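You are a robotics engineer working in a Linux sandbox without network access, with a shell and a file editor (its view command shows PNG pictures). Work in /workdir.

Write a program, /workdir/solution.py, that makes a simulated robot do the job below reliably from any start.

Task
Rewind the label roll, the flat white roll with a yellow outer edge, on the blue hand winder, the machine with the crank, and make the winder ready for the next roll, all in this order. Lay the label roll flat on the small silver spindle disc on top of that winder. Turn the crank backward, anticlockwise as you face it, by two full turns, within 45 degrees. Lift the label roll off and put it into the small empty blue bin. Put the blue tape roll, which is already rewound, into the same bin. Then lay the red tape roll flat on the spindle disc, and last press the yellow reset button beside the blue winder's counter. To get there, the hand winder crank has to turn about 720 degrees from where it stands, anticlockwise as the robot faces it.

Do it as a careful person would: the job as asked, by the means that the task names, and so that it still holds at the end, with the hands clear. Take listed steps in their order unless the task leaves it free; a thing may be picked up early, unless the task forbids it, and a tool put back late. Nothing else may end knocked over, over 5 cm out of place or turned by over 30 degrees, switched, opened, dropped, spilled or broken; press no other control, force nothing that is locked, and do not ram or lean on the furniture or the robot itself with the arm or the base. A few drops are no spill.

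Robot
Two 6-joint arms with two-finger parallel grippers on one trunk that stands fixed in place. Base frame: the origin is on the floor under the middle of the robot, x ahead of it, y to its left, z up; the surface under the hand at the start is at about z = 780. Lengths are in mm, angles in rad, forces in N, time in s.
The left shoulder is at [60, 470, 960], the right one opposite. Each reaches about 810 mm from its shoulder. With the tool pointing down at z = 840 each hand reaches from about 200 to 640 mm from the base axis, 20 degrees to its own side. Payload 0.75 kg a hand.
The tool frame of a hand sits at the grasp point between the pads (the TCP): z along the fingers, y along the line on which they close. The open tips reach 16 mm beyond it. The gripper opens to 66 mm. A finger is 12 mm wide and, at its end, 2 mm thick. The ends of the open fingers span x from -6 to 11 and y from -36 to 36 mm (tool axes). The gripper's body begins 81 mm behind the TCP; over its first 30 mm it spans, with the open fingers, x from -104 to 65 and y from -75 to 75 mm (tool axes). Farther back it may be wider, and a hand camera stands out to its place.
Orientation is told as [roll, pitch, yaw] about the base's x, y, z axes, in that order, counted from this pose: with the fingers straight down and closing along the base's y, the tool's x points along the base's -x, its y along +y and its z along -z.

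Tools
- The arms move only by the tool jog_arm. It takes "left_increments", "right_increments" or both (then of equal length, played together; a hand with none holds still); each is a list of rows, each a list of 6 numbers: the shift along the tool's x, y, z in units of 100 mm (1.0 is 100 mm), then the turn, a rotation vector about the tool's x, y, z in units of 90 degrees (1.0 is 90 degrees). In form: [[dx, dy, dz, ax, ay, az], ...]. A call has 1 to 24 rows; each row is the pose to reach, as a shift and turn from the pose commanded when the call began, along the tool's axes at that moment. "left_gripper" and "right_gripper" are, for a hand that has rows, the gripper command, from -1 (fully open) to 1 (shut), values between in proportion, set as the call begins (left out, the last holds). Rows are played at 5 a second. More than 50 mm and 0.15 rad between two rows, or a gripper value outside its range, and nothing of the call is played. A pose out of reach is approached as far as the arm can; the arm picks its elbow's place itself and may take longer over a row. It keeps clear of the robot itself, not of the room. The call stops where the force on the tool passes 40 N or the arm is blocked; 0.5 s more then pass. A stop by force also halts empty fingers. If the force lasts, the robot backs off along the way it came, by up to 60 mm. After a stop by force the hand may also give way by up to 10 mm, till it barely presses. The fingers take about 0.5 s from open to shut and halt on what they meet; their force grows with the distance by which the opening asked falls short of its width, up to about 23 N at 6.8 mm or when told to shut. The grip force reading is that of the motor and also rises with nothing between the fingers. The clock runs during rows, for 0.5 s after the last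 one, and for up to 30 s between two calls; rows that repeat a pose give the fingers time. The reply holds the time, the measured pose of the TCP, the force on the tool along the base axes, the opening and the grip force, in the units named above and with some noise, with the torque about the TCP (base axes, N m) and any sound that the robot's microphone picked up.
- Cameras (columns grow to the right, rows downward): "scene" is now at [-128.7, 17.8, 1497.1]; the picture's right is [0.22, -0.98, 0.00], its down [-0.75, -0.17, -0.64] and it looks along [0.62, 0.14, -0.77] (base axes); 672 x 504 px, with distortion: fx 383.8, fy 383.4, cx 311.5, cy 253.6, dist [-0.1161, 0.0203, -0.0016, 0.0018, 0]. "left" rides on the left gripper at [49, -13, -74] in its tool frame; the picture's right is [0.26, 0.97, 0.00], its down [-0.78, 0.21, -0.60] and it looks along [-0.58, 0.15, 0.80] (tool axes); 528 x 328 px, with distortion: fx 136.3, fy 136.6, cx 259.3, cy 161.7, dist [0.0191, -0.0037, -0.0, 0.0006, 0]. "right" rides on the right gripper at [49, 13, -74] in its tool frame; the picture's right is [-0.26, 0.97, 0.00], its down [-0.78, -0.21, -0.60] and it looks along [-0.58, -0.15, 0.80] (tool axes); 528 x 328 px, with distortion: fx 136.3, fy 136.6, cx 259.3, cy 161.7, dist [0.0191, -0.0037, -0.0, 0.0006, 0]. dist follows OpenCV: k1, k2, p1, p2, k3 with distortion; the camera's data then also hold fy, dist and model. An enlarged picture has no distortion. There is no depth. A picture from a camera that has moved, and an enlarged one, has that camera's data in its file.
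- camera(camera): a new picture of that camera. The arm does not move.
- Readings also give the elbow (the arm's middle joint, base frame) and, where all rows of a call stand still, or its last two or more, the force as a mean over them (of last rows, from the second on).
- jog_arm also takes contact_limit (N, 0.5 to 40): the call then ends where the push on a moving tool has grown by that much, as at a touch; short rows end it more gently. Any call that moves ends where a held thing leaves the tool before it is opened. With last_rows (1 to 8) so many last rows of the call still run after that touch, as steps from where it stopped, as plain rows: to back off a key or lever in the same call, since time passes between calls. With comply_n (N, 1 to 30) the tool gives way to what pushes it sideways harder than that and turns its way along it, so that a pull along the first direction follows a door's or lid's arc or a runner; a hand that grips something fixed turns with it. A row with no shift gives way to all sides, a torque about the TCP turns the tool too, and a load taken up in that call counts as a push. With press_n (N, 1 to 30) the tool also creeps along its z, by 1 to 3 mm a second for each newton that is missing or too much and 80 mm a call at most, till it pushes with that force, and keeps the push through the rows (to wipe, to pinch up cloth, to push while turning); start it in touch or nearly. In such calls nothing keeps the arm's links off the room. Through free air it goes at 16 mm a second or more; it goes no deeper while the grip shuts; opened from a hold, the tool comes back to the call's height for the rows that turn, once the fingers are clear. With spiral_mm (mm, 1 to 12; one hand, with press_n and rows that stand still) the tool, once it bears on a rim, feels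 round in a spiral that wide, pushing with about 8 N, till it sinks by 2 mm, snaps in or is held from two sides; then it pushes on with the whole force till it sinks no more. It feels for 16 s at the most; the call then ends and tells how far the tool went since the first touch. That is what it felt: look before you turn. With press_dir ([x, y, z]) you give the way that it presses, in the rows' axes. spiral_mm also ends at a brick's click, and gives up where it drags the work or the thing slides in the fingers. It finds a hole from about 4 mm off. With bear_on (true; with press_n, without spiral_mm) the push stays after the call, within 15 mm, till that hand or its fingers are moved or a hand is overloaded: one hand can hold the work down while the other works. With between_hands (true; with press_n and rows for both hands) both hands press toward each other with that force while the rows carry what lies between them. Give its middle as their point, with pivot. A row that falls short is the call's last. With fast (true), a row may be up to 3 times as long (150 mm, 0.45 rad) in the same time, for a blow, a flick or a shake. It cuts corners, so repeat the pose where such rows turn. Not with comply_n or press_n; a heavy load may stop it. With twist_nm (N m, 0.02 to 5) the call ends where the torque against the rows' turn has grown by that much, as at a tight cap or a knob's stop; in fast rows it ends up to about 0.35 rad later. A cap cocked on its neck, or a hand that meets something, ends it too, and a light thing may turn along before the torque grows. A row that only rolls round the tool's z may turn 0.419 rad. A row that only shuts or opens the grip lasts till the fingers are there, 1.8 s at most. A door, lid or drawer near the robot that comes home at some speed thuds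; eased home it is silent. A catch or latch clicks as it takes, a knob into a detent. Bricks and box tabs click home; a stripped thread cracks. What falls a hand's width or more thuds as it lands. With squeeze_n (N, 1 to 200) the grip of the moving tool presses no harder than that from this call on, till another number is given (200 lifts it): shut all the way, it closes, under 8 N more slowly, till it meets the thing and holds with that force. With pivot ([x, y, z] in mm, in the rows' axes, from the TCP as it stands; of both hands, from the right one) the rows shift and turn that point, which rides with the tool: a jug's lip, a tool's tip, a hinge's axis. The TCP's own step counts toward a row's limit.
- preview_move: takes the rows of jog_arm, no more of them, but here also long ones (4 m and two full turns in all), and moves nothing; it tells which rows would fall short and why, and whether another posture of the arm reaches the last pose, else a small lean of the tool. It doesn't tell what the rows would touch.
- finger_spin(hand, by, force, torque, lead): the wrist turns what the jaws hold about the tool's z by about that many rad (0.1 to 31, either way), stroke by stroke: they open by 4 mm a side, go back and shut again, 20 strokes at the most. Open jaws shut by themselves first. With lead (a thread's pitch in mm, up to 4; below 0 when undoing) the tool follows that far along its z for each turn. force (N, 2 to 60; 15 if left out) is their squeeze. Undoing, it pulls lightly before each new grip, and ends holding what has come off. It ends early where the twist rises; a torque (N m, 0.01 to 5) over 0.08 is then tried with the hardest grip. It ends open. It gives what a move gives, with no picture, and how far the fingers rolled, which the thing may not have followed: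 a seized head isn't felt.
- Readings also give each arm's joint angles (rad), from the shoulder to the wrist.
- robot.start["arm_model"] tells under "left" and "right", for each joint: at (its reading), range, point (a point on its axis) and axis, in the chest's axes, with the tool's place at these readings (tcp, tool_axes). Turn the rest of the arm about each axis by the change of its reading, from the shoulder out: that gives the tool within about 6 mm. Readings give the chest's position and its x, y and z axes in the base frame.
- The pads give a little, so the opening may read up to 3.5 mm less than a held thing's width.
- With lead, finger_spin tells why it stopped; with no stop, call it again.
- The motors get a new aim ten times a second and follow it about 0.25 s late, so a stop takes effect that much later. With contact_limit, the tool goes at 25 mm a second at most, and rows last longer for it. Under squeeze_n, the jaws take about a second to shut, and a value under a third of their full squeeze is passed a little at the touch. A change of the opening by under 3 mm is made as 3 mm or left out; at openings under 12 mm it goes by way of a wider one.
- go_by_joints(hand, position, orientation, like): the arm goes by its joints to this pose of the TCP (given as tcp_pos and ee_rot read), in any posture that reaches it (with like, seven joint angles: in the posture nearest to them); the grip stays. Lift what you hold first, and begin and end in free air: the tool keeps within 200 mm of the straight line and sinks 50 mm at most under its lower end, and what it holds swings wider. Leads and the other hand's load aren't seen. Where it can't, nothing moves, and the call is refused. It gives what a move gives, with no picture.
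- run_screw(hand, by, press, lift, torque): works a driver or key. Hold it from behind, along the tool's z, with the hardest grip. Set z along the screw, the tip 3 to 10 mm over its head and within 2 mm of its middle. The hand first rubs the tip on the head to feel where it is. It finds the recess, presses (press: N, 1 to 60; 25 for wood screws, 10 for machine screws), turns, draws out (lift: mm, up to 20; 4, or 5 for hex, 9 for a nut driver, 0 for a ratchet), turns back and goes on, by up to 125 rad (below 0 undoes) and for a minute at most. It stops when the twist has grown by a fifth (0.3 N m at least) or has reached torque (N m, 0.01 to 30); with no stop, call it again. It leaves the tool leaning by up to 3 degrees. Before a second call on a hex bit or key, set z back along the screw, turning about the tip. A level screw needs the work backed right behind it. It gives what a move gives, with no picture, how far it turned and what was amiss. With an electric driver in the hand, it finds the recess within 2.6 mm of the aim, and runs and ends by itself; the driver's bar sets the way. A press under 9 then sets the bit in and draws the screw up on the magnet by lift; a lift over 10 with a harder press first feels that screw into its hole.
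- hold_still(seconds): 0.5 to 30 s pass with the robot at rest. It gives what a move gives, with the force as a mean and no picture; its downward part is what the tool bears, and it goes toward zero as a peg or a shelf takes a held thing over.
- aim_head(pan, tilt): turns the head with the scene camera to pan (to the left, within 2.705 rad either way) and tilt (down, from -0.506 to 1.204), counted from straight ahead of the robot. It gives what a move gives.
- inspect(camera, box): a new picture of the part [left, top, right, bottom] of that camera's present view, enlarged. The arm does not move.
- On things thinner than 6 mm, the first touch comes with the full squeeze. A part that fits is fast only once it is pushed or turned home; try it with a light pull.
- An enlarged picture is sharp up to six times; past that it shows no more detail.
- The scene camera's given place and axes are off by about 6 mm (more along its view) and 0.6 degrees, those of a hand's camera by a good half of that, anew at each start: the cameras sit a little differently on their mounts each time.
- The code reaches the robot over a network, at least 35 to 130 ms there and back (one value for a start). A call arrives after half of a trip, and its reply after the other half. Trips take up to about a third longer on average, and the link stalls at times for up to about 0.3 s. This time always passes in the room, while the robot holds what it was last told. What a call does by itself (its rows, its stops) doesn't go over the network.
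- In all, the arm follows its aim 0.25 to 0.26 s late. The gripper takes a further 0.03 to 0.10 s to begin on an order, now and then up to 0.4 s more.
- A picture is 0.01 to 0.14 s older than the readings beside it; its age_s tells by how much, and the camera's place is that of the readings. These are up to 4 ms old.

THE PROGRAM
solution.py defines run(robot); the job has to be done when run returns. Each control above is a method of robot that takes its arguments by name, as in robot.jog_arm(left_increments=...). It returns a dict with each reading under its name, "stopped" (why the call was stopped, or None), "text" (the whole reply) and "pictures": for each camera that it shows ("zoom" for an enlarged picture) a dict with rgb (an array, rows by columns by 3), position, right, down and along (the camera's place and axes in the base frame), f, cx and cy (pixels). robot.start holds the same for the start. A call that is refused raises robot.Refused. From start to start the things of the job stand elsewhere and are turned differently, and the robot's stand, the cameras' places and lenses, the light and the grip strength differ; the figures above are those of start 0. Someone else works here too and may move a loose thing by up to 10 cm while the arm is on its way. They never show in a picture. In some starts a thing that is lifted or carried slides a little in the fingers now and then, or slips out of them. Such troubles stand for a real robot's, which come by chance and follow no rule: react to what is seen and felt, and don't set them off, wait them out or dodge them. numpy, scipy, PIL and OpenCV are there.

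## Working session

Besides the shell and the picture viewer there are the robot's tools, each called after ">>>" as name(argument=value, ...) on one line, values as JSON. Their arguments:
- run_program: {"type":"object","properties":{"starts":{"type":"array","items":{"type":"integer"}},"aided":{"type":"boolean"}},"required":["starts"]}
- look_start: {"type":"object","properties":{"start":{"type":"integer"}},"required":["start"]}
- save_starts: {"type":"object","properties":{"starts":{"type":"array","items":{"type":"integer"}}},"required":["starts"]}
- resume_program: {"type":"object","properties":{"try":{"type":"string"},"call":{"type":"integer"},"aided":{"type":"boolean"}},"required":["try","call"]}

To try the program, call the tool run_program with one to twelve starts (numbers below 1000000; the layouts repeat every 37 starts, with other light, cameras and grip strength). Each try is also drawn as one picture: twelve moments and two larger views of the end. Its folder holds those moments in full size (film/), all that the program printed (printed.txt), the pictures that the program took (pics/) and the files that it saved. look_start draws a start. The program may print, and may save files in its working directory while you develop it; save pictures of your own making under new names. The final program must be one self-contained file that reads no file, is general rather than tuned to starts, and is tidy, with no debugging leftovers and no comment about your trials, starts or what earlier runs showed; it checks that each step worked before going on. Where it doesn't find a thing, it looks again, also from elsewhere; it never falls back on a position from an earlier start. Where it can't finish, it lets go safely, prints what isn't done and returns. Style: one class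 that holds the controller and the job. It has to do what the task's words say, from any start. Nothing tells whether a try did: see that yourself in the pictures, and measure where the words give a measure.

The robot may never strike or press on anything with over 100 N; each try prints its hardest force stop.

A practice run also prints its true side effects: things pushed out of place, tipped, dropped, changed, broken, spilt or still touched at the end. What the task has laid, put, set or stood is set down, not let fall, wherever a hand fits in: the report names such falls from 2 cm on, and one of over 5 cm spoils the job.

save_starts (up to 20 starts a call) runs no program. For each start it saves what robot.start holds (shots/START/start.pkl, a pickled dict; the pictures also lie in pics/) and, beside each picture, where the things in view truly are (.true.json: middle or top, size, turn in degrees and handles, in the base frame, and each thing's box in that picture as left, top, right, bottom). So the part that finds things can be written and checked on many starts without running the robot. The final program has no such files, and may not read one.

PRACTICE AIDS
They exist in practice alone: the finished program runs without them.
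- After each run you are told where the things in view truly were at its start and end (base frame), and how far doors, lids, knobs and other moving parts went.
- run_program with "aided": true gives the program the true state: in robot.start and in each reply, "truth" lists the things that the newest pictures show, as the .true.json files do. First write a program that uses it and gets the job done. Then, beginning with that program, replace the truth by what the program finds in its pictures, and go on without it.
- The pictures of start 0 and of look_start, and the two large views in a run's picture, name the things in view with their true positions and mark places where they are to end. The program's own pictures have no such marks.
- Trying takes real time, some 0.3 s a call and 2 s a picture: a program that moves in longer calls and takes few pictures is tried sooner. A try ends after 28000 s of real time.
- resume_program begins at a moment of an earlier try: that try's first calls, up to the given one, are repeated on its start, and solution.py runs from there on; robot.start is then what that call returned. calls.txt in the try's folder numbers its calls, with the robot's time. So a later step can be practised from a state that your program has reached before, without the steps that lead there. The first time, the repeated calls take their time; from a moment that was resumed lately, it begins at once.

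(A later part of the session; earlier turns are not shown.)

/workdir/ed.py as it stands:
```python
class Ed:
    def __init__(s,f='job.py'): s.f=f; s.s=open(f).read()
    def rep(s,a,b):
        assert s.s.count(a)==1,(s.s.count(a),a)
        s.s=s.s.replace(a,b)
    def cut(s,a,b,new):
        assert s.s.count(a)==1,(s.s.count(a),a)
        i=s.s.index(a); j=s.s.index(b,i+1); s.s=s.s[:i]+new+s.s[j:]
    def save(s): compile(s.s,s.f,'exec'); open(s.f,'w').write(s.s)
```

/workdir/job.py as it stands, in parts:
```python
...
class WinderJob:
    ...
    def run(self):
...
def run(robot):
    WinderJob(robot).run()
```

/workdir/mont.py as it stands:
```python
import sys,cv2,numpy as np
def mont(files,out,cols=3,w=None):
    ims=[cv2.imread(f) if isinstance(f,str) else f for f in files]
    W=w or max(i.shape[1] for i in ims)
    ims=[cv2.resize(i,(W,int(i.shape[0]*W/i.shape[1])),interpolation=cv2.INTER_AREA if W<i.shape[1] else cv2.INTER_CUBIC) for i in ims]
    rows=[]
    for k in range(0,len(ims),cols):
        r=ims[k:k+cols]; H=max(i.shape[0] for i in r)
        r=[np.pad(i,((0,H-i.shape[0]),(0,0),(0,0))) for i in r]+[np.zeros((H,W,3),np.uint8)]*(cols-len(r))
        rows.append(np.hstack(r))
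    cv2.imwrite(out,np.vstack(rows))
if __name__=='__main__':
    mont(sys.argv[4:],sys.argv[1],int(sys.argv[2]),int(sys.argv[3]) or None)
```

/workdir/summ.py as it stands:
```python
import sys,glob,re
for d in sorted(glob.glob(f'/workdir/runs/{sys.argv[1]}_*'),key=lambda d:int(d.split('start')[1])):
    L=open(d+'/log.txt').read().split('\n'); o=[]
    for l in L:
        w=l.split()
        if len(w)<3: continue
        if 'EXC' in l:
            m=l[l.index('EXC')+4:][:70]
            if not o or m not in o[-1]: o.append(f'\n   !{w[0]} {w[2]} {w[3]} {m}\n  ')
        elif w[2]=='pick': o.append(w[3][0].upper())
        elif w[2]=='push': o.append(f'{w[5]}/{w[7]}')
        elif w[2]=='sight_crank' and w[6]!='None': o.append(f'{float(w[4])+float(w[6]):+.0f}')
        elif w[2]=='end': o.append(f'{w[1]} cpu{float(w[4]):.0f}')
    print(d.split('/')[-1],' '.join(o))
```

>>> run_program(starts=[1,3,9,14], aided=true)

```text
start 1: the program ran to its end; ended at 727 s after 465 calls; force stops 10, the hardest at 40 N; side effects: none; picture: runs/011_start1/film.png
truly, at the start (base frame, mm): tag roll middle [370.0, 147.0, 793.0], turned -180.0 degrees; hand winder spindle top [690.0, 390.0, 944.0], turned -90.0 degrees; hand winder crank middle [539.0, 390.0, 900.0], turned to -0.0 degrees (shut 0.0, open 360.0); wound bin middle [376.0, -56.0, 815.0], turned 163.0 degrees; tape roll middle [540.0, 100.0, 789.0], turned 14.0 degrees; tape roll middle [620.0, -99.0, 789.0], turned 13.0 degrees; hand winder reset button middle [566.0, 165.0, 860.0], slid to -0.0 (shut 0.0, open 6.0); wire offcut middle [395.0, 317.0, 784.0], turned -1.0 degrees; wire offcut middle [349.0, 452.0, 784.0], turned 58.0 degrees; hand winder spindle middle [690.0, 390.0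, 939.0], turned to -0.0 degrees (shut 0.0, open 360.0); wire offcut middle [480.0, 214.0, 784.0], turned -111.0 degrees; slot liner former power switch middle [564.0, -410.0, 842.0], turned to 0.0 degrees (shut 0.0, open 90.0); slot liner former guard middle [688.0, -455.0, 978.0], turned to -0.0 degrees (shut 0.0, open 95.0)
truly, at the end (base frame, mm): tag roll middle [354.0, -100.0, 797.0], turned -154.0 degrees; hand winder spindle top [690.0, 390.0, 944.0], turned -65.0 degrees; hand winder crank middle [539.0, 387.0, 900.0], turned to -715.8 degrees (shut 0.0, open 360.0); wound bin middle [376.0, -56.0, 815.0], turned 163.0 degrees; tape roll middle [402.0, -25.0, 793.0], turned -98.0 degrees; tape roll middle [688.0, 391.0, 953.0], turned 123.0 degrees; hand winder reset button middle [566.0, 165.0, 860.0], slid to -0.0 (shut 0.0, open 6.0); wire offcut middle [480.0, 214.0, 784.0], turned -111.0 degrees; wire offcut middle [395.0, 317.0, 784.0], turned -1.0 degrees; coil winding bench second drawer middle [467.0, 290.0, 627.0], slid to 0.0 (shut 0.0, open 340.0); hand winder spindle middle [690.0, 390.0, 939.0], turned to -4294.7 degrees (shut 0.0, open 360.0); slot liner former power switch middle [564.0, -410.0, 842.0], turned to 0.0 degrees (shut 0.0, open 90.0); wire offcut middle [349.0, 452.0, 784.0], turned 58.0 degrees; slot liner former guard middle [688.0, -455.0, 978.0], turned to -0.0 degrees (shut 0.0, open 95.0); wire spool middle [870.0, 107.0, 825.0], turned -180.0 degrees; slot liner former creasing roller middle [710.0, -450.0, 950.0], turned to 0.0 degrees (shut 0.0, open 360.0)
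truly, parts that move: hand winder crank turns from 0 (shut) to 360 (open) degrees: -0 at the start, -716.7 to -0 on the way, -715.8 at the end; hand winder reset button slides from 0 (shut) to 6 (open) mm: -0 at the start, -0 to 6 on the way, -0 at the end; hand winder spindle turns from 0 (shut) to 360 (open) degrees: -0 at the start, -4300 to -0 on the way, -4294.7 at the end; slot liner former power switch turns from 0 (shut) to 90 (open) degrees: 0 at the start, 0 to 0 on the way, 0 at the end; slot liner former guard turns from 0 (shut) to 95 (open) degrees: -0 at the start, -0 to -0 on the way, -0 at the end; coil winder start button slides from 0 (shut) to 6 (open) mm: -0 at the start, -0 to -0 on the way, -0 at the end; coil winder reset button slides from 0 (shut) to 6 (open) mm: -0 at the start, -0 to -0 on the way, -0 at the end; slot liner former start button slides from 0 (shut) to 6 (open) mm: -0 at the start, -0 to -0 on the way, -0 at the end
Trying again: the red tape roll has been moved
Trying again: stopped in row 6 (left hand): the held thing left the tool; the commanded pose is now the measured one
Stopped: it does not come out right. Not done: press the reset button.

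start 3: the program ran to its end; ended at 783 s after 477 calls; force stops 9, the hardest at 40 N; side effects: none; picture: runs/011_start3/film.png
truly, at the start (base frame, mm): tag roll middle [370.0, 88.0, 793.0], turned 180.0 degrees; hand winder spindle top [690.0, 340.0, 944.0], turned -90.0 degrees; hand winder crank middle [539.0, 340.0, 900.0], turned to -0.0 degrees (shut 0.0, open 360.0); wound bin middle [391.0, -102.0, 815.0], turned 4.0 degrees; tape roll middle [534.0, -49.0, 789.0], turned 100.0 degrees; tape roll middle [646.0, -106.0, 789.0], turned -131.0 degrees; hand winder reset button middle [566.0, 115.0, 860.0], slid to -0.0 (shut 0.0, open 6.0); wire offcut middle [395.0, 258.0, 784.0], turned -1.0 degrees; wire offcut middle [480.0, 155.0, 784.0], turned -111.0 degrees; wire offcut middle [349.0, 393.0, 784.0], turned 57.0 degrees
truly, at the end (base frame, mm): tag roll middle [387.0, -54.0, 797.0], turned -145.0 degrees; hand winder spindle top [690.0, 340.0, 944.0], turned -61.0 degrees; hand winder crank middle [539.0, 337.0, 900.0], turned to -715.1 degrees (shut 0.0, open 360.0); wound bin middle [391.0, -102.0, 815.0], turned 4.0 degrees; tape roll middle [384.0, -139.0, 793.0], turned 100.0 degrees; tape roll middle [689.0, 342.0, 953.0], turned -42.0 degrees; hand winder reset button middle [566.0, 115.0, 860.0], slid to -0.0 (shut 0.0, open 6.0); wire offcut middle [480.0, 155.0, 784.0], turned -111.0 degrees; wire offcut middle [395.0, 258.0, 784.0], turned -1.0 degrees; coil winding bench second drawer middle [467.0, 240.0, 627.0], slid to 0.0 (shut 0.0, open 340.0); slot liner former power switch middle [564.0, -460.0, 842.0], turned to 0.0 degrees (shut 0.0, open 90.0); hand winder spindle middle [690.0, 340.0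, 939.0], turned to -4290.6 degrees (shut 0.0, open 360.0); wire offcut middle [349.0, 393.0, 784.0], turned 57.0 degrees; wire spool middle [870.0, 48.0, 825.0], turned 180.0 degrees; slot liner former guard middle [687.0, -505.0, 978.0], turned to -0.0 degrees (shut 0.0, open 95.0); slot liner former creasing roller middle [710.0, -500.0, 950.0], turned to 0.0 degrees (shut 0.0, open 360.0)
truly, parts that move: hand winder crank turns from 0 (shut) to 360 (open) degrees: -0 at the start, -715.2 to -0 on the way, -715.1 at the end; hand winder reset button slides from 0 (shut) to 6 (open) mm: -0 at the start, -0 to 6 on the way, -0 at the end; coil winder start button slides from 0 (shut) to 6 (open) mm: -0 at the start, -0 to -0 on the way, -0 at the end; coil winder reset button slides from 0 (shut) to 6 (open) mm: -0 at the start, -0 to -0 on the way, -0 at the end; hand winder spindle turns from 0 (shut) to 360 (open) degrees: -0 at the start, -4291.4 to 0.1 on the way, -4290.6 at the end; slot liner former power switch turns from 0 (shut) to 90 (open) degrees: 0 at the start, 0 to 0 on the way, 0 at the end; slot liner former guard turns from 0 (shut) to 95 (open) degrees: -0 at the start, -0 to -0 on the way, -0 at the end; slot liner former start button slides from 0 (shut) to 6 (open) mm: -0 at the start, -0 to -0 on the way, -0 at the end
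Stopped: it does not come out right. Not done: press the reset button.

start 9: the program ran to its end; ended at 372 s after 226 calls; force stops 0; side effects: none; picture: runs/011_start9/film.png
truly, at the start (base frame, mm): tag roll middle [422.0, 46.0, 793.0], turned 95.0 degrees; hand winder spindle top [740.0, 290.0, 944.0], turned -90.0 degrees; hand winder crank middle [589.0, 290.0, 900.0], turned to -0.0 degrees (shut 0.0, open 360.0); wound bin middle [409.0, -118.0, 815.0], turned -99.0 degrees; tape roll middle [582.0, -75.0, 789.0], turned 175.0 degrees; tape roll middle [681.0, -194.0, 789.0], turned -113.0 degrees; hand winder reset button middle [616.0, 65.0, 860.0], slid to -0.0 (shut 0.0, open 6.0); wire offcut middle [445.0, 188.0, 784.0], turned -1.0 degrees; wire offcut middle [399.0, 323.0, 784.0], turned 58.0 degrees; wire offcut middle [530.0, 85.0, 784.0], turned -111.0 degrees
truly, at the end (base frame, mm): tag roll middle [405.0, -78.0, 797.0], turned 56.0 degrees; hand winder spindle top [740.0, 290.0, 944.0], turned -79.0 degrees; hand winder crank middle [589.0, 289.0, 900.0], turned to -718.2 degrees (shut 0.0, open 360.0); wound bin middle [406.0, -98.0, 815.0], turned -103.0 degrees; tape roll middle [566.0, -166.0, 789.0], turned -177.0 degrees; tape roll middle [681.0, -194.0, 789.0], turned -113.0 degrees; hand winder reset button middle [616.0, 65.0, 860.0], slid to -0.0 (shut 0.0, open 6.0); wire offcut middle [399.0, 323.0, 784.0], turned 58.0 degrees; bobbin middle [436.0, 695.0, 800.0], turned 180.0 degrees; slot liner former power switch middle [614.0, -510.0, 842.0], turned to 0.0 degrees (shut 0.0, open 90.0); bobbin middle [428.0, 780.0, 800.0], turned -154.0 degrees; wire offcut middle [445.0, 188.0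, 784.0], turned -1.0 degrees; slot liner former guard middle [738.0, -555.0, 978.0], turned to -0.0 degrees (shut 0.0, open 95.0); bobbin middle [441.0, 865.0, 800.0], turned -143.0 degrees; slot liner former creasing roller middle [760.0, -550.0, 950.0], turned to 0.0 degrees (shut 0.0, open 360.0); slot liner former start button middle [616.0, -800.0, 848.0], slid to -0.0 (shut 0.0, open 6.0)
truly, parts that move: hand winder crank turns from 0 (shut) to 360 (open) degrees: -0 at the start, -718.2 to 0.4 on the way, -718.2 at the end; hand winder reset button slides from 0 (shut) to 6 (open) mm: -0 at the start, -0 to -0 on the way, -0 at the end; coil winder start button slides from 0 (shut) to 6 (open) mm: -0 at the start, -0 to -0 on the way, -0 at the end; coil winder reset button slides from 0 (shut) to 6 (open) mm: -0 at the start, -0 to -0 on the way, -0 at the end; slot liner former power switch turns from 0 (shut) to 90 (open) degrees: 0 at the start, 0 to 0 on the way, 0 at the end; slot liner former guard turns from 0 (shut) to 95 (open) degrees: -0 at the start, -0 to -0 on the way, -0 at the end; slot liner former creasing roller turns from 0 (shut) to 360 (open) degrees: 0 at the start, 0 to 0 on the way, 0 at the end; hand winder spindle turns from 0 (shut) to 360 (open) degrees: -0 at the start, -4309.3 to 2.3 on the way, -4309.3 at the end
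Trying again: the blue tape roll is not in sight
Trying again: the blue tape roll is not in sight
Trying again: the blue tape roll is not in sight
Trying again: the blue tape roll is not in sight
Trying again: the blue tape roll is not in sight
Trying again: the blue tape roll is not in sight
Trying again: the blue tape roll is not in sight
Trying again: the blue tape roll is not in sight
Trying again: the blue tape roll is not in sight
Stopped: the blue tape roll is not in sight. Not done: put the blue tape roll into the bin; lay the red tape roll on the disc; press the reset button.

start 14: the program ran to its end; ended at 753 s after 472 calls; force stops 10, the hardest at 40 N; side effects: none; picture: runs/011_start14/film.png
truly, at the start (base frame, mm): tag roll middle [331.0, 84.0, 793.0], turned 77.0 degrees; hand winder spindle top [690.0, 390.0, 944.0], turned -90.0 degrees; hand winder crank middle [539.0, 390.0, 900.0], turned to -0.0 degrees (shut 0.0, open 360.0); wound bin middle [372.0, -87.0, 815.0], turned 93.0 degrees; tape roll middle [525.0, 108.0, 789.0], turned 164.0 degrees; tape roll middle [583.0, -65.0, 789.0], turned -106.0 degrees; hand winder reset button middle [566.0, 165.0, 860.0], slid to -0.0 (shut 0.0, open 6.0); wire offcut middle [300.0, 395.0, 784.0], turned 58.0 degrees; wire offcut middle [346.0, 260.0, 784.0], turned -1.0 degrees; hand winder spindle middle [690.0, 390.0, 939.0], turned to -0.0 degrees (shut 0.0, open 360.0); slot liner former power switch middle [564.0, -410.0, 842.0], turned to 0.0 degrees (shut 0.0, open 90.0); slot liner former guard middle [688.0, -455.0, 978.0], turned to -0.0 degrees (shut 0.0, open 95.0); wire offcut middle [431.0, 157.0, 784.0], turned -111.0 degrees
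truly, at the end (base frame, mm): tag roll middle [326.0, -101.0, 797.0], turned -45.0 degrees; hand winder spindle top [690.0, 390.0, 944.0], turned -144.0 degrees; hand winder crank middle [539.0, 395.0, 899.0], turned to -729.1 degrees (shut 0.0, open 360.0); wound bin middle [372.0, -88.0, 815.0], turned 93.0 degrees; tape roll middle [411.0, -102.0, 793.0], turned 165.0 degrees; tape roll middle [689.0, 384.0, 953.0], turned -88.0 degrees; hand winder reset button middle [566.0, 165.0, 860.0], slid to -0.0 (shut 0.0, open 6.0); wire offcut middle [431.0, 157.0, 784.0], turned -111.0 degrees; wire offcut middle [346.0, 260.0, 784.0], turned -1.0 degrees; coil winding bench second drawer middle [467.0, 290.0, 627.0], slid to 0.0 (shut 0.0, open 340.0); slot liner former power switch middle [564.0, -410.0, 842.0], turned to 0.0 degrees (shut 0.0, open 90.0); hand winder spindle middle [690.0, 390.0, 939.0], turned to -4374.5 degrees (shut 0.0, open 360.0); wire offcut middle [300.0, 395.0, 784.0], turned 58.0 degrees; wire spool middle [821.0, 50.0, 825.0], turned -180.0 degrees; slot liner former guard middle [688.0, -455.0, 978.0], turned to -0.0 degrees (shut 0.0, open 95.0); wire spool middle [821.0, -70.0, 825.0], turned -180.0 degrees
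truly, parts that move: hand winder crank turns from 0 (shut) to 360 (open) degrees: -0 at the start, -729.5 to -0 on the way, -729.1 at the end; hand winder reset button slides from 0 (shut) to 6 (open) mm: -0 at the start, -0 to 6 on the way, -0 at the end; hand winder spindle turns from 0 (shut) to 360 (open) degrees: -0 at the start, -4377.3 to -0 on the way, -4374.5 at the end; slot liner former power switch turns from 0 (shut) to 90 (open) degrees: 0 at the start, 0 to 0 on the way, 0 at the end; slot liner former guard turns from 0 (shut) to 95 (open) degrees: -0 at the start, -0 to -0 on the way, -0 at the end; coil winder start button slides from 0 (shut) to 6 (open) mm: -0 at the start, -0 to -0 on the way, -0 at the end; coil winder reset button slides from 0 (shut) to 6 (open) mm: -0 at the start, -0 to -0 on the way, -0 at the end; slot liner former start button slides from 0 (shut) to 6 (open) mm: -0 at the start, -0 to -0 on the way, -0 at the end
Stopped: it does not come out right. Not done: press the reset button.
```

```bash
cd /workdir; python3 summ.py 011
```

```text
011_start1 L 8.1/35 -5 -0 +2 +1 +1 +2 +2 +0 +2 L 24.2/50 B 23.0/50 R 
   !c214 pick #43 Retry('the red tape roll has been moved') ['[0.13 0.08]', '[0.64 0.92]
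   R 16.8/43 R 
   !c264 pick #51 Retry('stopped in row 6 (left hand): the held thing left the tool; the
   R 7.6/35 8.0/20 8.0/20 9.2/20 8.3/20 8.4/20 8.1/20 8.6/20 7.8/20 8.1/20 7.9/20 t727 cpu171
011_start3 L 11.8/35 -3 +2 +2 -1 +3 +0 +2 -2 +1 L 16.7/43 L 21.2/50 B 27.0/50 R 11.9/43 R 7.1/35 9.5/20 18.2/20 8.9/20 8.6/20 8.5/20 9.2/20 9.2/20 9.2/20 9.3/20 9.9/20 t783 cpu162
011_start9 L 11.6/35 +2 -0 +4 +3 -1 -1 +3 +4 -2 L 29.3/50 B 19.2/43 
   !c218 bring #39 Retry('the blue tape roll is not in sight') ['[0.84 0.91]', '[0.85 0.9
   
   !c219 bring #40 Retry('the blue tape roll is not in sight') ['[0.84 0.90]', '[0.84 0.9
   
   !c220 bring #41 Retry('the blue tape roll is not in sight') ['[0.84 0.90]', '[0.86 0.9
   
   !c221 bring #42 Retry('the blue tape roll is not in sight') ['[0.85 0.91]', '[0.85 0.9
   
   !c222 bring #43 Retry('the blue tape roll is not in sight') ['[0.84 0.91]', '[0.85 0.9
   
   !c224 bring #45 Retry('the blue tape roll is not in sight') ['[0.85 0.90]', '[0.85 0.9
   
   !c225 bring #46 Retry('the blue tape roll is not in sight') ['[0.85 0.91]', '[0.85 0.9
   
   !c226 bring #47 Retry('the blue tape roll is not in sight') ['[0.84 0.91]', '[0.85 0.9
   t338 cpu101
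011_start14 L 10.8/35 +1 +1 +2 +4 -2 +1 +2 -1 -4 L 20.7/50 B 12.9/43 B 27.3/50 R 19.2/43 R 13.0/35 7.6/20 8.3/20 8.8/20 8.2/20 8.2/20 8.3/20 8.7/20 8.6/20 8.8/20 8.1/20 t753 cpu165
```

```bash
cd /workdir
for d in runs/011_*; do echo $d $(stat -c %y $d/raw/001.pkl | cut -c12-19) $(stat -c %y $d/log.txt | cut -c12-19) $(stat -c %y $d/film.png | cut -c12-19) $(ls $d/raw | wc -l); done; ls -l --time-style=full-iso runs/011_start3/raw | awk '{print substr($7,4,5)}' | sed -n 2,45p | tr '\n' ' '; echo; grep -A14 -m2 "press_reset $" runs/011_start3/log.txt | grep -E "move|corr|sight" | cut -c1-130; grep -n -E "pick|travel|push|corr|find_bin" runs/011_start9/log.txt | sed -n '30,52p' | cut -c1-150; python3 mont.py v/a.png 2 800 runs/011_start9/ov/{030,033,034,039}.jpg
```

```text
runs/011_start1 01:40:05 02:42:21 00:00:00 88
runs/011_start14 01:40:06 02:45:34 00:00:00 87
runs/011_start3 01:40:13 02:45:39 00:00:00 87
runs/011_start9 01:40:10 02:12:16 00:00:00 47
40:13 40:52 41:01 41:12 41:16 41:22 41:56 42:19 43:07 43:23 44:01 44:36 45:00 46:41 46:55 47:09 47:17 48:12 49:19 50:56 52:27 53:47 55:20 56:43 57:46 58:47 58:52 59:35 59:58 00:38 01:28 03:23 04:25 04:43 05:23 05:47 06:11 08:00 08:19 09:00 09:13 09:46 10:00 10:13 
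c310 t502   sight_well #59 [0.82 0.82 0.82]
c310 t502   corr l [-4.5 3.9 -1.2] [0.2 -5.9 -0.8] shift [4.2 -9.2 -0.9] tw [-0.2 -3.3 -1.9]
c311 t505   move l [526 100 871] err [0.0 -1.2 -1.7] 0.4d n 1 F [-12 14 3]
c312 t505   sight_well #60 [0.81 0.80 0.80]
c312 t505   corr l [0.4 -0.5 -0.4] [0.1 -0.6 0.3] shift [4.5 -9.7 -1.3] tw [-0.3 -3.9 -2.1]
c314 t508   move l [543 100 871] err [0.6 -0.6 -1.4] 0.3d n 1 F [-13 14 4]
c315 t509   move l [547 100 871] err [0.3 0.0 -0.4] 0.4d n 1 F [-9 11 2]
c327 t531   sight_well #62 [0.81 0.81 0.81]
c327 t531   corr l [-2.9 1.0 -2.2] [-0.1 -0.5 -0.1] shift [1.6 -8.7 -3.5] tw [-0.1 -4.3 -2.3]
c328 t534   move l [526 100 871] err [-0.4 -0.7 -1.0] 0.2d n 1 F [-13 14 4]
c329 t534   sight_well #63 [0.82 0.82 0.81]
c329 t534   corr l [2.4 -1.2 1.4] [0.3 0.0 0.4] shift [4.1 -9.9 -2.2] tw [-0.6 -4.4 -2.2]
c333 t539   move l [543 100 871] err [-0.2 -0.0 -1.6] 0.2d n 3 F [0 0 -9]
130:c138 t232   find_bin #27 [403 -118 780][-0 0 170] ['[0.66 0.79]', '[0.49 0.99]', '[0.48 0.99]']
135:c138 t232   pick label roll
137:c140 t242    travel l [720 255 1035] err [-0.1 0.9 -4.5] tilt 46 q [-0.28 0.80 0.59 -0.14 0.96 0.30] r594 trim [-1 1 -8 1 4 -4]
139:c141 t242    corr l [-2.8 -0.6 15.2] [0.7 -2.2 -0.0] shift [-3.1 1.0 8.9] tw [1.5 -1.9 -1.0]
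143:c145 t246    corr l [0.1 0.8 0.7] [-0.0 -0.8 -0.0] shift [-3.0 1.8 9.6] tw [1.2 -2.6 -0.7]
150:c152 t259    travel l [418 -142 906] err [0.3 2.0 -0.4] tilt 49 q [-1.14 1.01 0.68 0.54 0.80 -0.68] r588 trim [-2 7 -26 -1 12 2]
153:c153 t259    corr l [13.4 5.1 -7.7] [-3.1 4.4 0.8] shift [10.4 7.0 1.9] tw [4.2 -1.1 -5.0]
158:c158 t263    corr l [0.7 1.6 1.0] [-1.7 -0.2 -0.9] shift [11.1 8.5 2.9] tw [5.6 -2.4 -5.2]
171:c177 t282    push #32 got 29.3 of 50
176:c182 t293   travel l [320 500 1000] err [5.1 6.5 13.7] tilt 15 q [-0.00 -0.46 2.20 0.15 1.22 -0.03] r328 trim [-6 18 -5 -11 6 2]
177:c184 t294   find_bin #33 [401 -95 780][-0 -0 166] ['[0.69 0.80]', '[0.49 0.99]', '[0.48 0.99]']
182:c185 t294   find_bin #34 [401 -95 780][-0 -0 166] ['[0.70 0.80]', '[0.50 0.97]', '[0.50 0.97]']
187:c185 t294   pick blue tape roll
189:c187 t309    travel r [599 -98 863] err [-1.3 1.2 -2.5] tilt 30 q [0.59 0.84 1.01 0.09 0.78 -0.16] r557 trim [-2 -2 -1 3 1 -3]
191:c188 t309    corr r [-5.2 -5.4 -4.1] [-2.5 -0.6 0.0] shift [-2.7 -1.9 -4.4] tw [2.0 1.2 -1.1]
195:c193 t313    corr r [1.3 1.6 -1.2] [-1.1 2.1 0.0] shift [-1.5 -0.3 -5.6] tw [1.6 3.5 -0.8]
202:c200 t321    travel r [586 -193 853] err [0.1 0.0 1.5] tilt 28 q [0.43 0.64 1.40 0.31 0.60 -0.47] r500 trim [-1 -9 -5 -2 6 0]
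213:c212 t330    push #38 got 19.2 of 43
218:c216 t337   travel r [320 -500 1000] err [0.9 1.0 7.5] tilt 15 q [-0.14 -0.53 2.26 0.05 1.06 -0.05] r310 trim [-3 3 1 2 2 -0]
219:c218 t338   find_bin #39 [401 -95 780][-0 -0 166] ['[0.68 0.80]', '[0.46 0.98]', '[0.46 0.98]']
226:c219 t338   find_bin #40 [401 -95 780][-0 -0 166] ['[0.69 0.81]', '[0.47 0.99]', '[0.47 0.98]']
233:c220 t338   find_bin #41 [401 -95 780][-0 -0 166] ['[0.69 0.81]', '[0.47 1.00]', '[0.47 1.00]']
240:c221 t338   find_bin #42 [401 -95 780][-0 -0 166] ['[0.69 0.79]', '[0.47 0.99]', '[0.47 0.98]']
```

View /workdir/v/a.png

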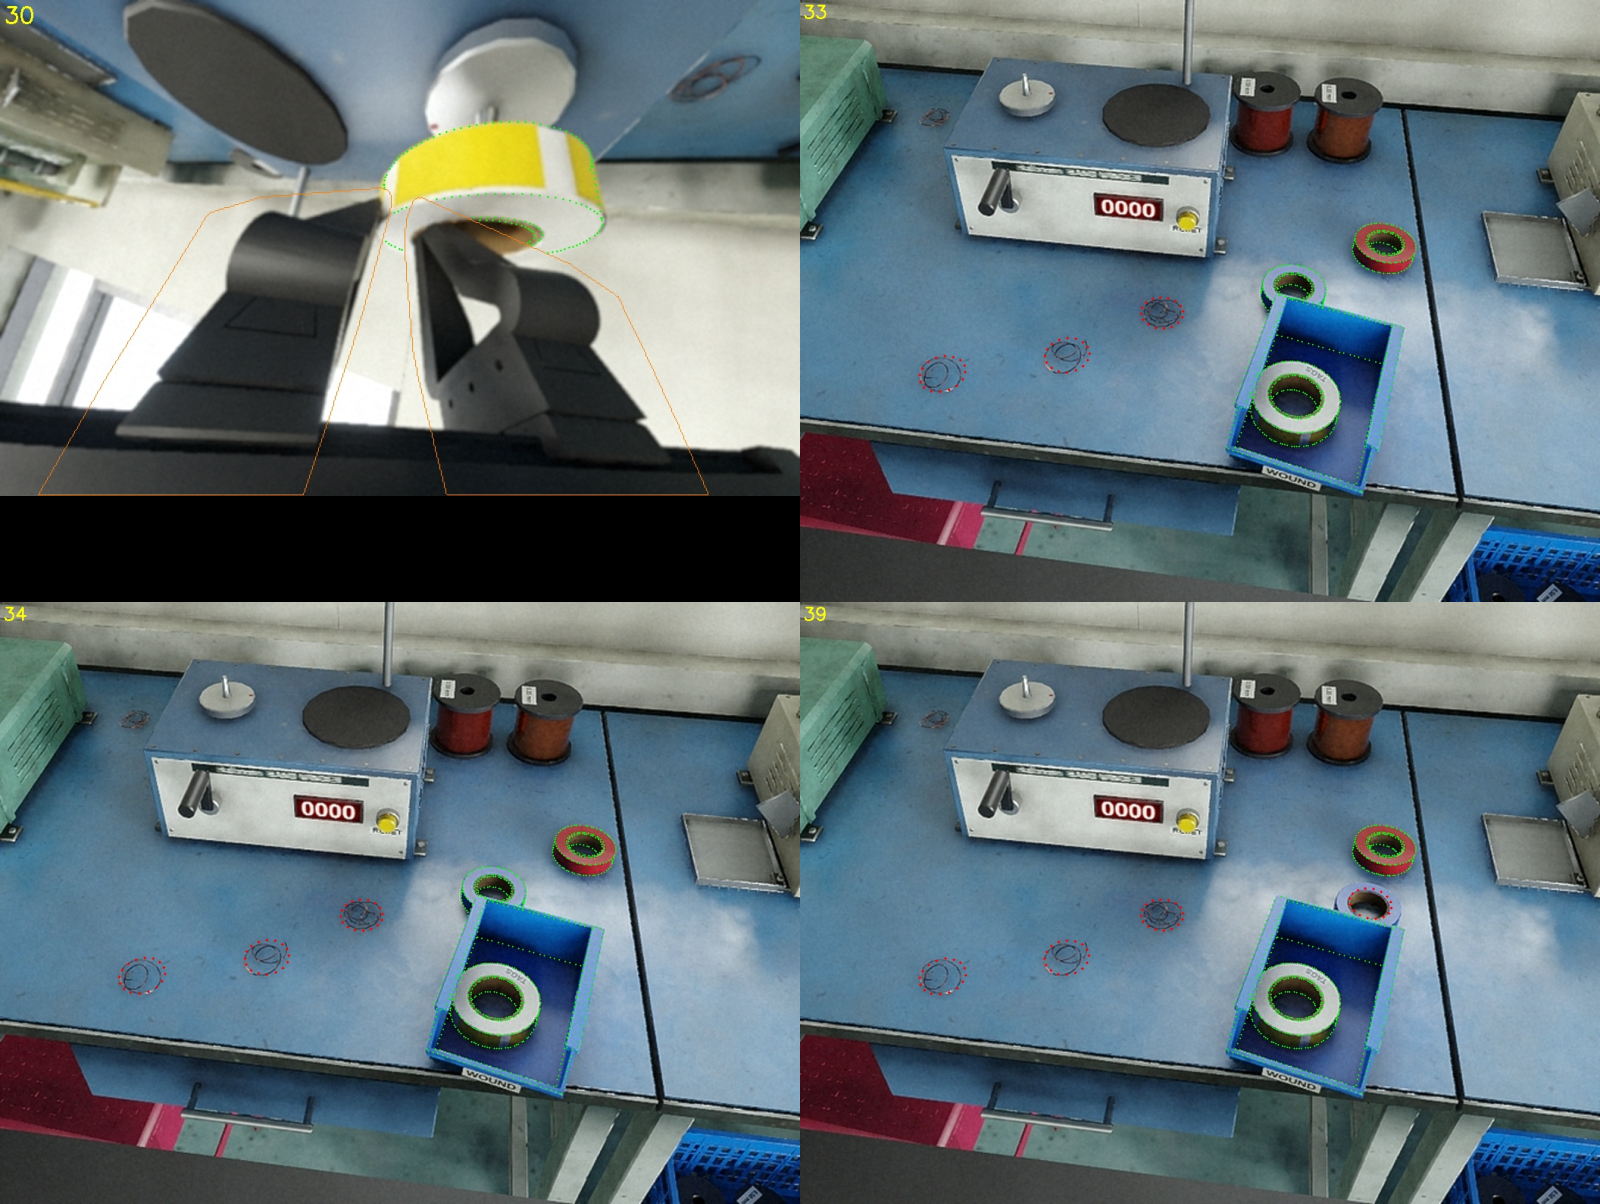

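```bash
cd /workdir; for d in runs/010_*; do echo $d $(stat -c %y $d/raw/001.pkl | cut -c12-19) $(stat -c %y $d/log.txt | cut -c12-19); done; sed -n '134p;150,176p' runs/011_start9/log.txt | cut -c1-330; grep -h calibrate runs/011_*/log.txt; grep -A22 -m1 "press_reset $" runs/011_start1/log.txt | grep -E "move|push" | cut -c1-130 | tail -7;  python3 mont.py v/a.png 2 700 runs/011_start9/ov/{031,032}.jpg runs/011_start9/ov/001.jpg runs/011_start1/ov/060.jpg
```

```text
runs/010_start0 00:32:02 01:31:33
c138 t232   destinations #27 bin[448 -117]0+8/0 bin[446 -133]0+23/0 bench[417 53]8+0/0 bench[456 23]11+0/1 bench[506 2]19+0/2 bench[418 103]17+0/1 bench[725 -71]538+6960/523 bench[559 181]18+0/2937 bench[550 231]17+0/6228 bench[685 -41]136+2313/118 bench[563 -199]9+4746/0 bench[500 282]19+0/8220
c152 t259    travel l [418 -142 906] err [0.3 2.0 -0.4] tilt 49 q [-1.14 1.01 0.68 0.54 0.80 -0.68] r588 trim [-2 7 -26 -1 12 2]
c153 t259    load #31 [0.85 0.86] d [1.1 -0.5 2.0] [2.3 -7.2 -0.5] grip [-3.0 -37.6 15.6] gap 16.6
c153 t259    sight_well #31 [0.53 0.53 0.46]
c153 t259    corr l [13.4 5.1 -7.7] [-3.1 4.4 0.8] shift [10.4 7.0 1.9] tw [4.2 -1.1 -5.0]
c156 t262    move l [420 -142 893] err [0.3 0.6 -2.2] 0.3d n 3 F [-8 18 -1]
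c157 t263    move l [420 -142 893] err [0.6 0.9 -0.0] 0.3d n 1 F [-2 7 -5]
c158 t263    load #32 [0.84 0.87] d [0.6 -0.8 2.0] [-0.5 -1.0 0.1] grip [-3.4 -36.9 13.3] gap 16.5
c158 t263    sight_well #32 [0.60 0.60 0.59]
c158 t263    corr l [0.7 1.6 1.0] [-1.7 -0.2 -0.9] shift [11.1 8.5 2.9] tw [5.6 -2.4 -5.2]
c162 t267    move l [420 -141 891] err [-4.3 9.4 -14.3] 1.1d n 4 F [-2 4 -3]
c166 t271    move l [420 -141 844] err [-6.5 13.5 -23.5] 3.1d n 4 F [6 -13 1]
c167 t272    move l [420 -141 840] err [-7.5 15.4 -25.0] 3.8d n 1 F [9 -22 8]
c168 t273    move l [420 -141 836] err [-7.8 15.9 -21.1] 3.5d n 1 F [10 -25 10]
c169 t274    move l [420 -141 832] err [-7.7 16.4 -17.4] 3.3d n 1 F [10 -24 12]
c170 t275    move l [420 -141 828] err [-7.9 16.5 -13.3] 3.2d n 1 F [-10 24 11]
c171 t276    move l [420 -141 824] err [-7.8 15.6 -9.2] 3.2d n 1 F [-10 24 15]
c172 t277    move l [420 -141 820] err [-7.2 14.8 -5.1] 2.9d n 1 F [-7 15 18]
c173 t278    move l [420 -141 816] err [-7.2 13.8 -0.7] 3.0d n 1 F [-3 5 17]
c174 t279    move l [420 -141 812] err [-6.7 13.2 3.0] 2.3d n 1 F [7 -17 20]
c175 t280    move l [420 -141 808] err [-6.2 12.7 6.8] 2.1d n 1 F [7 -20 22]
c176 t281    move l [420 -141 804] err [-5.9 12.5 10.7] 1.9d n 1 F [-7 15 22]
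c177 t282    push #32 got 29.3 of 50
c178 t283    gap l 31 -> 30.6
c179 t285    move l [410 -121 827] err [-5.7 10.1 -19.1] 2.9d n 1 F [6 -12 -2]
c180 t286    move l [404 -111 843] err [-8.7 13.6 -33.9] 4.7d n 1 F [11 -24 -7]
c180 t286  bring label roll bin
c182 t293   travel l [320 500 1000] err [5.1 6.5 13.7] tilt 15 q [-0.00 -0.46 2.20 0.15 1.22 -0.03] r328 trim [-6 18 -5 -11 6 2]
c5 t4  calibrate_camera #1 [3.0 2.8 -4.1] [0.86 1.00]
c10 t9  calibrate_camera #2 [-1.7 0.3 -1.6] [0.88 1.00]
c5 t4  calibrate_camera #1 [-1.8 -0.7 -4.3] [0.89 1.00]
c10 t9  calibrate_camera #2 [-0.6 2.7 0.2] [0.87 1.00]
c5 t6  calibrate_camera #1 [-0.5 6.0 3.5] [0.88 1.00]
c10 t13  calibrate_camera #2 [-1.1 0.2 2.3] [0.89 1.00]
c5 t5  calibrate_camera #1 [0.6 -2.1 -6.7] [0.79 1.00]
c10 t12  calibrate_camera #2 [0.7 -1.0 0.1] [0.94 1.00]
c309 t482   move l [542 173 871] err [0.8 0.0 0.2] 0.3d n 1 F [-13 11 3]
c310 t482   move l [546 173 871] err [-0.6 0.2 -1.1] 0.3d n 1 F [-14 12 3]
c311 t483   move l [550 173 871] err [-1.3 0.1 -1.4] 0.4d n 1 F [-16 14 4]
c312 t484   move l [554 173 871] err [-3.0 -0.1 -1.6] 0.4d n 1 F [-18 15 3]
c313 t485   move l [558 173 871] err [-5.7 -0.3 -1.7] 0.6d n 1 F [-26 18 5]
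c315 t487   push #61 got 8.0 of 20
c316 t488   move l [500 173 871] err [3.6 -3.0 9.7] 1.7d n 1 F [12 -14 -7]
```

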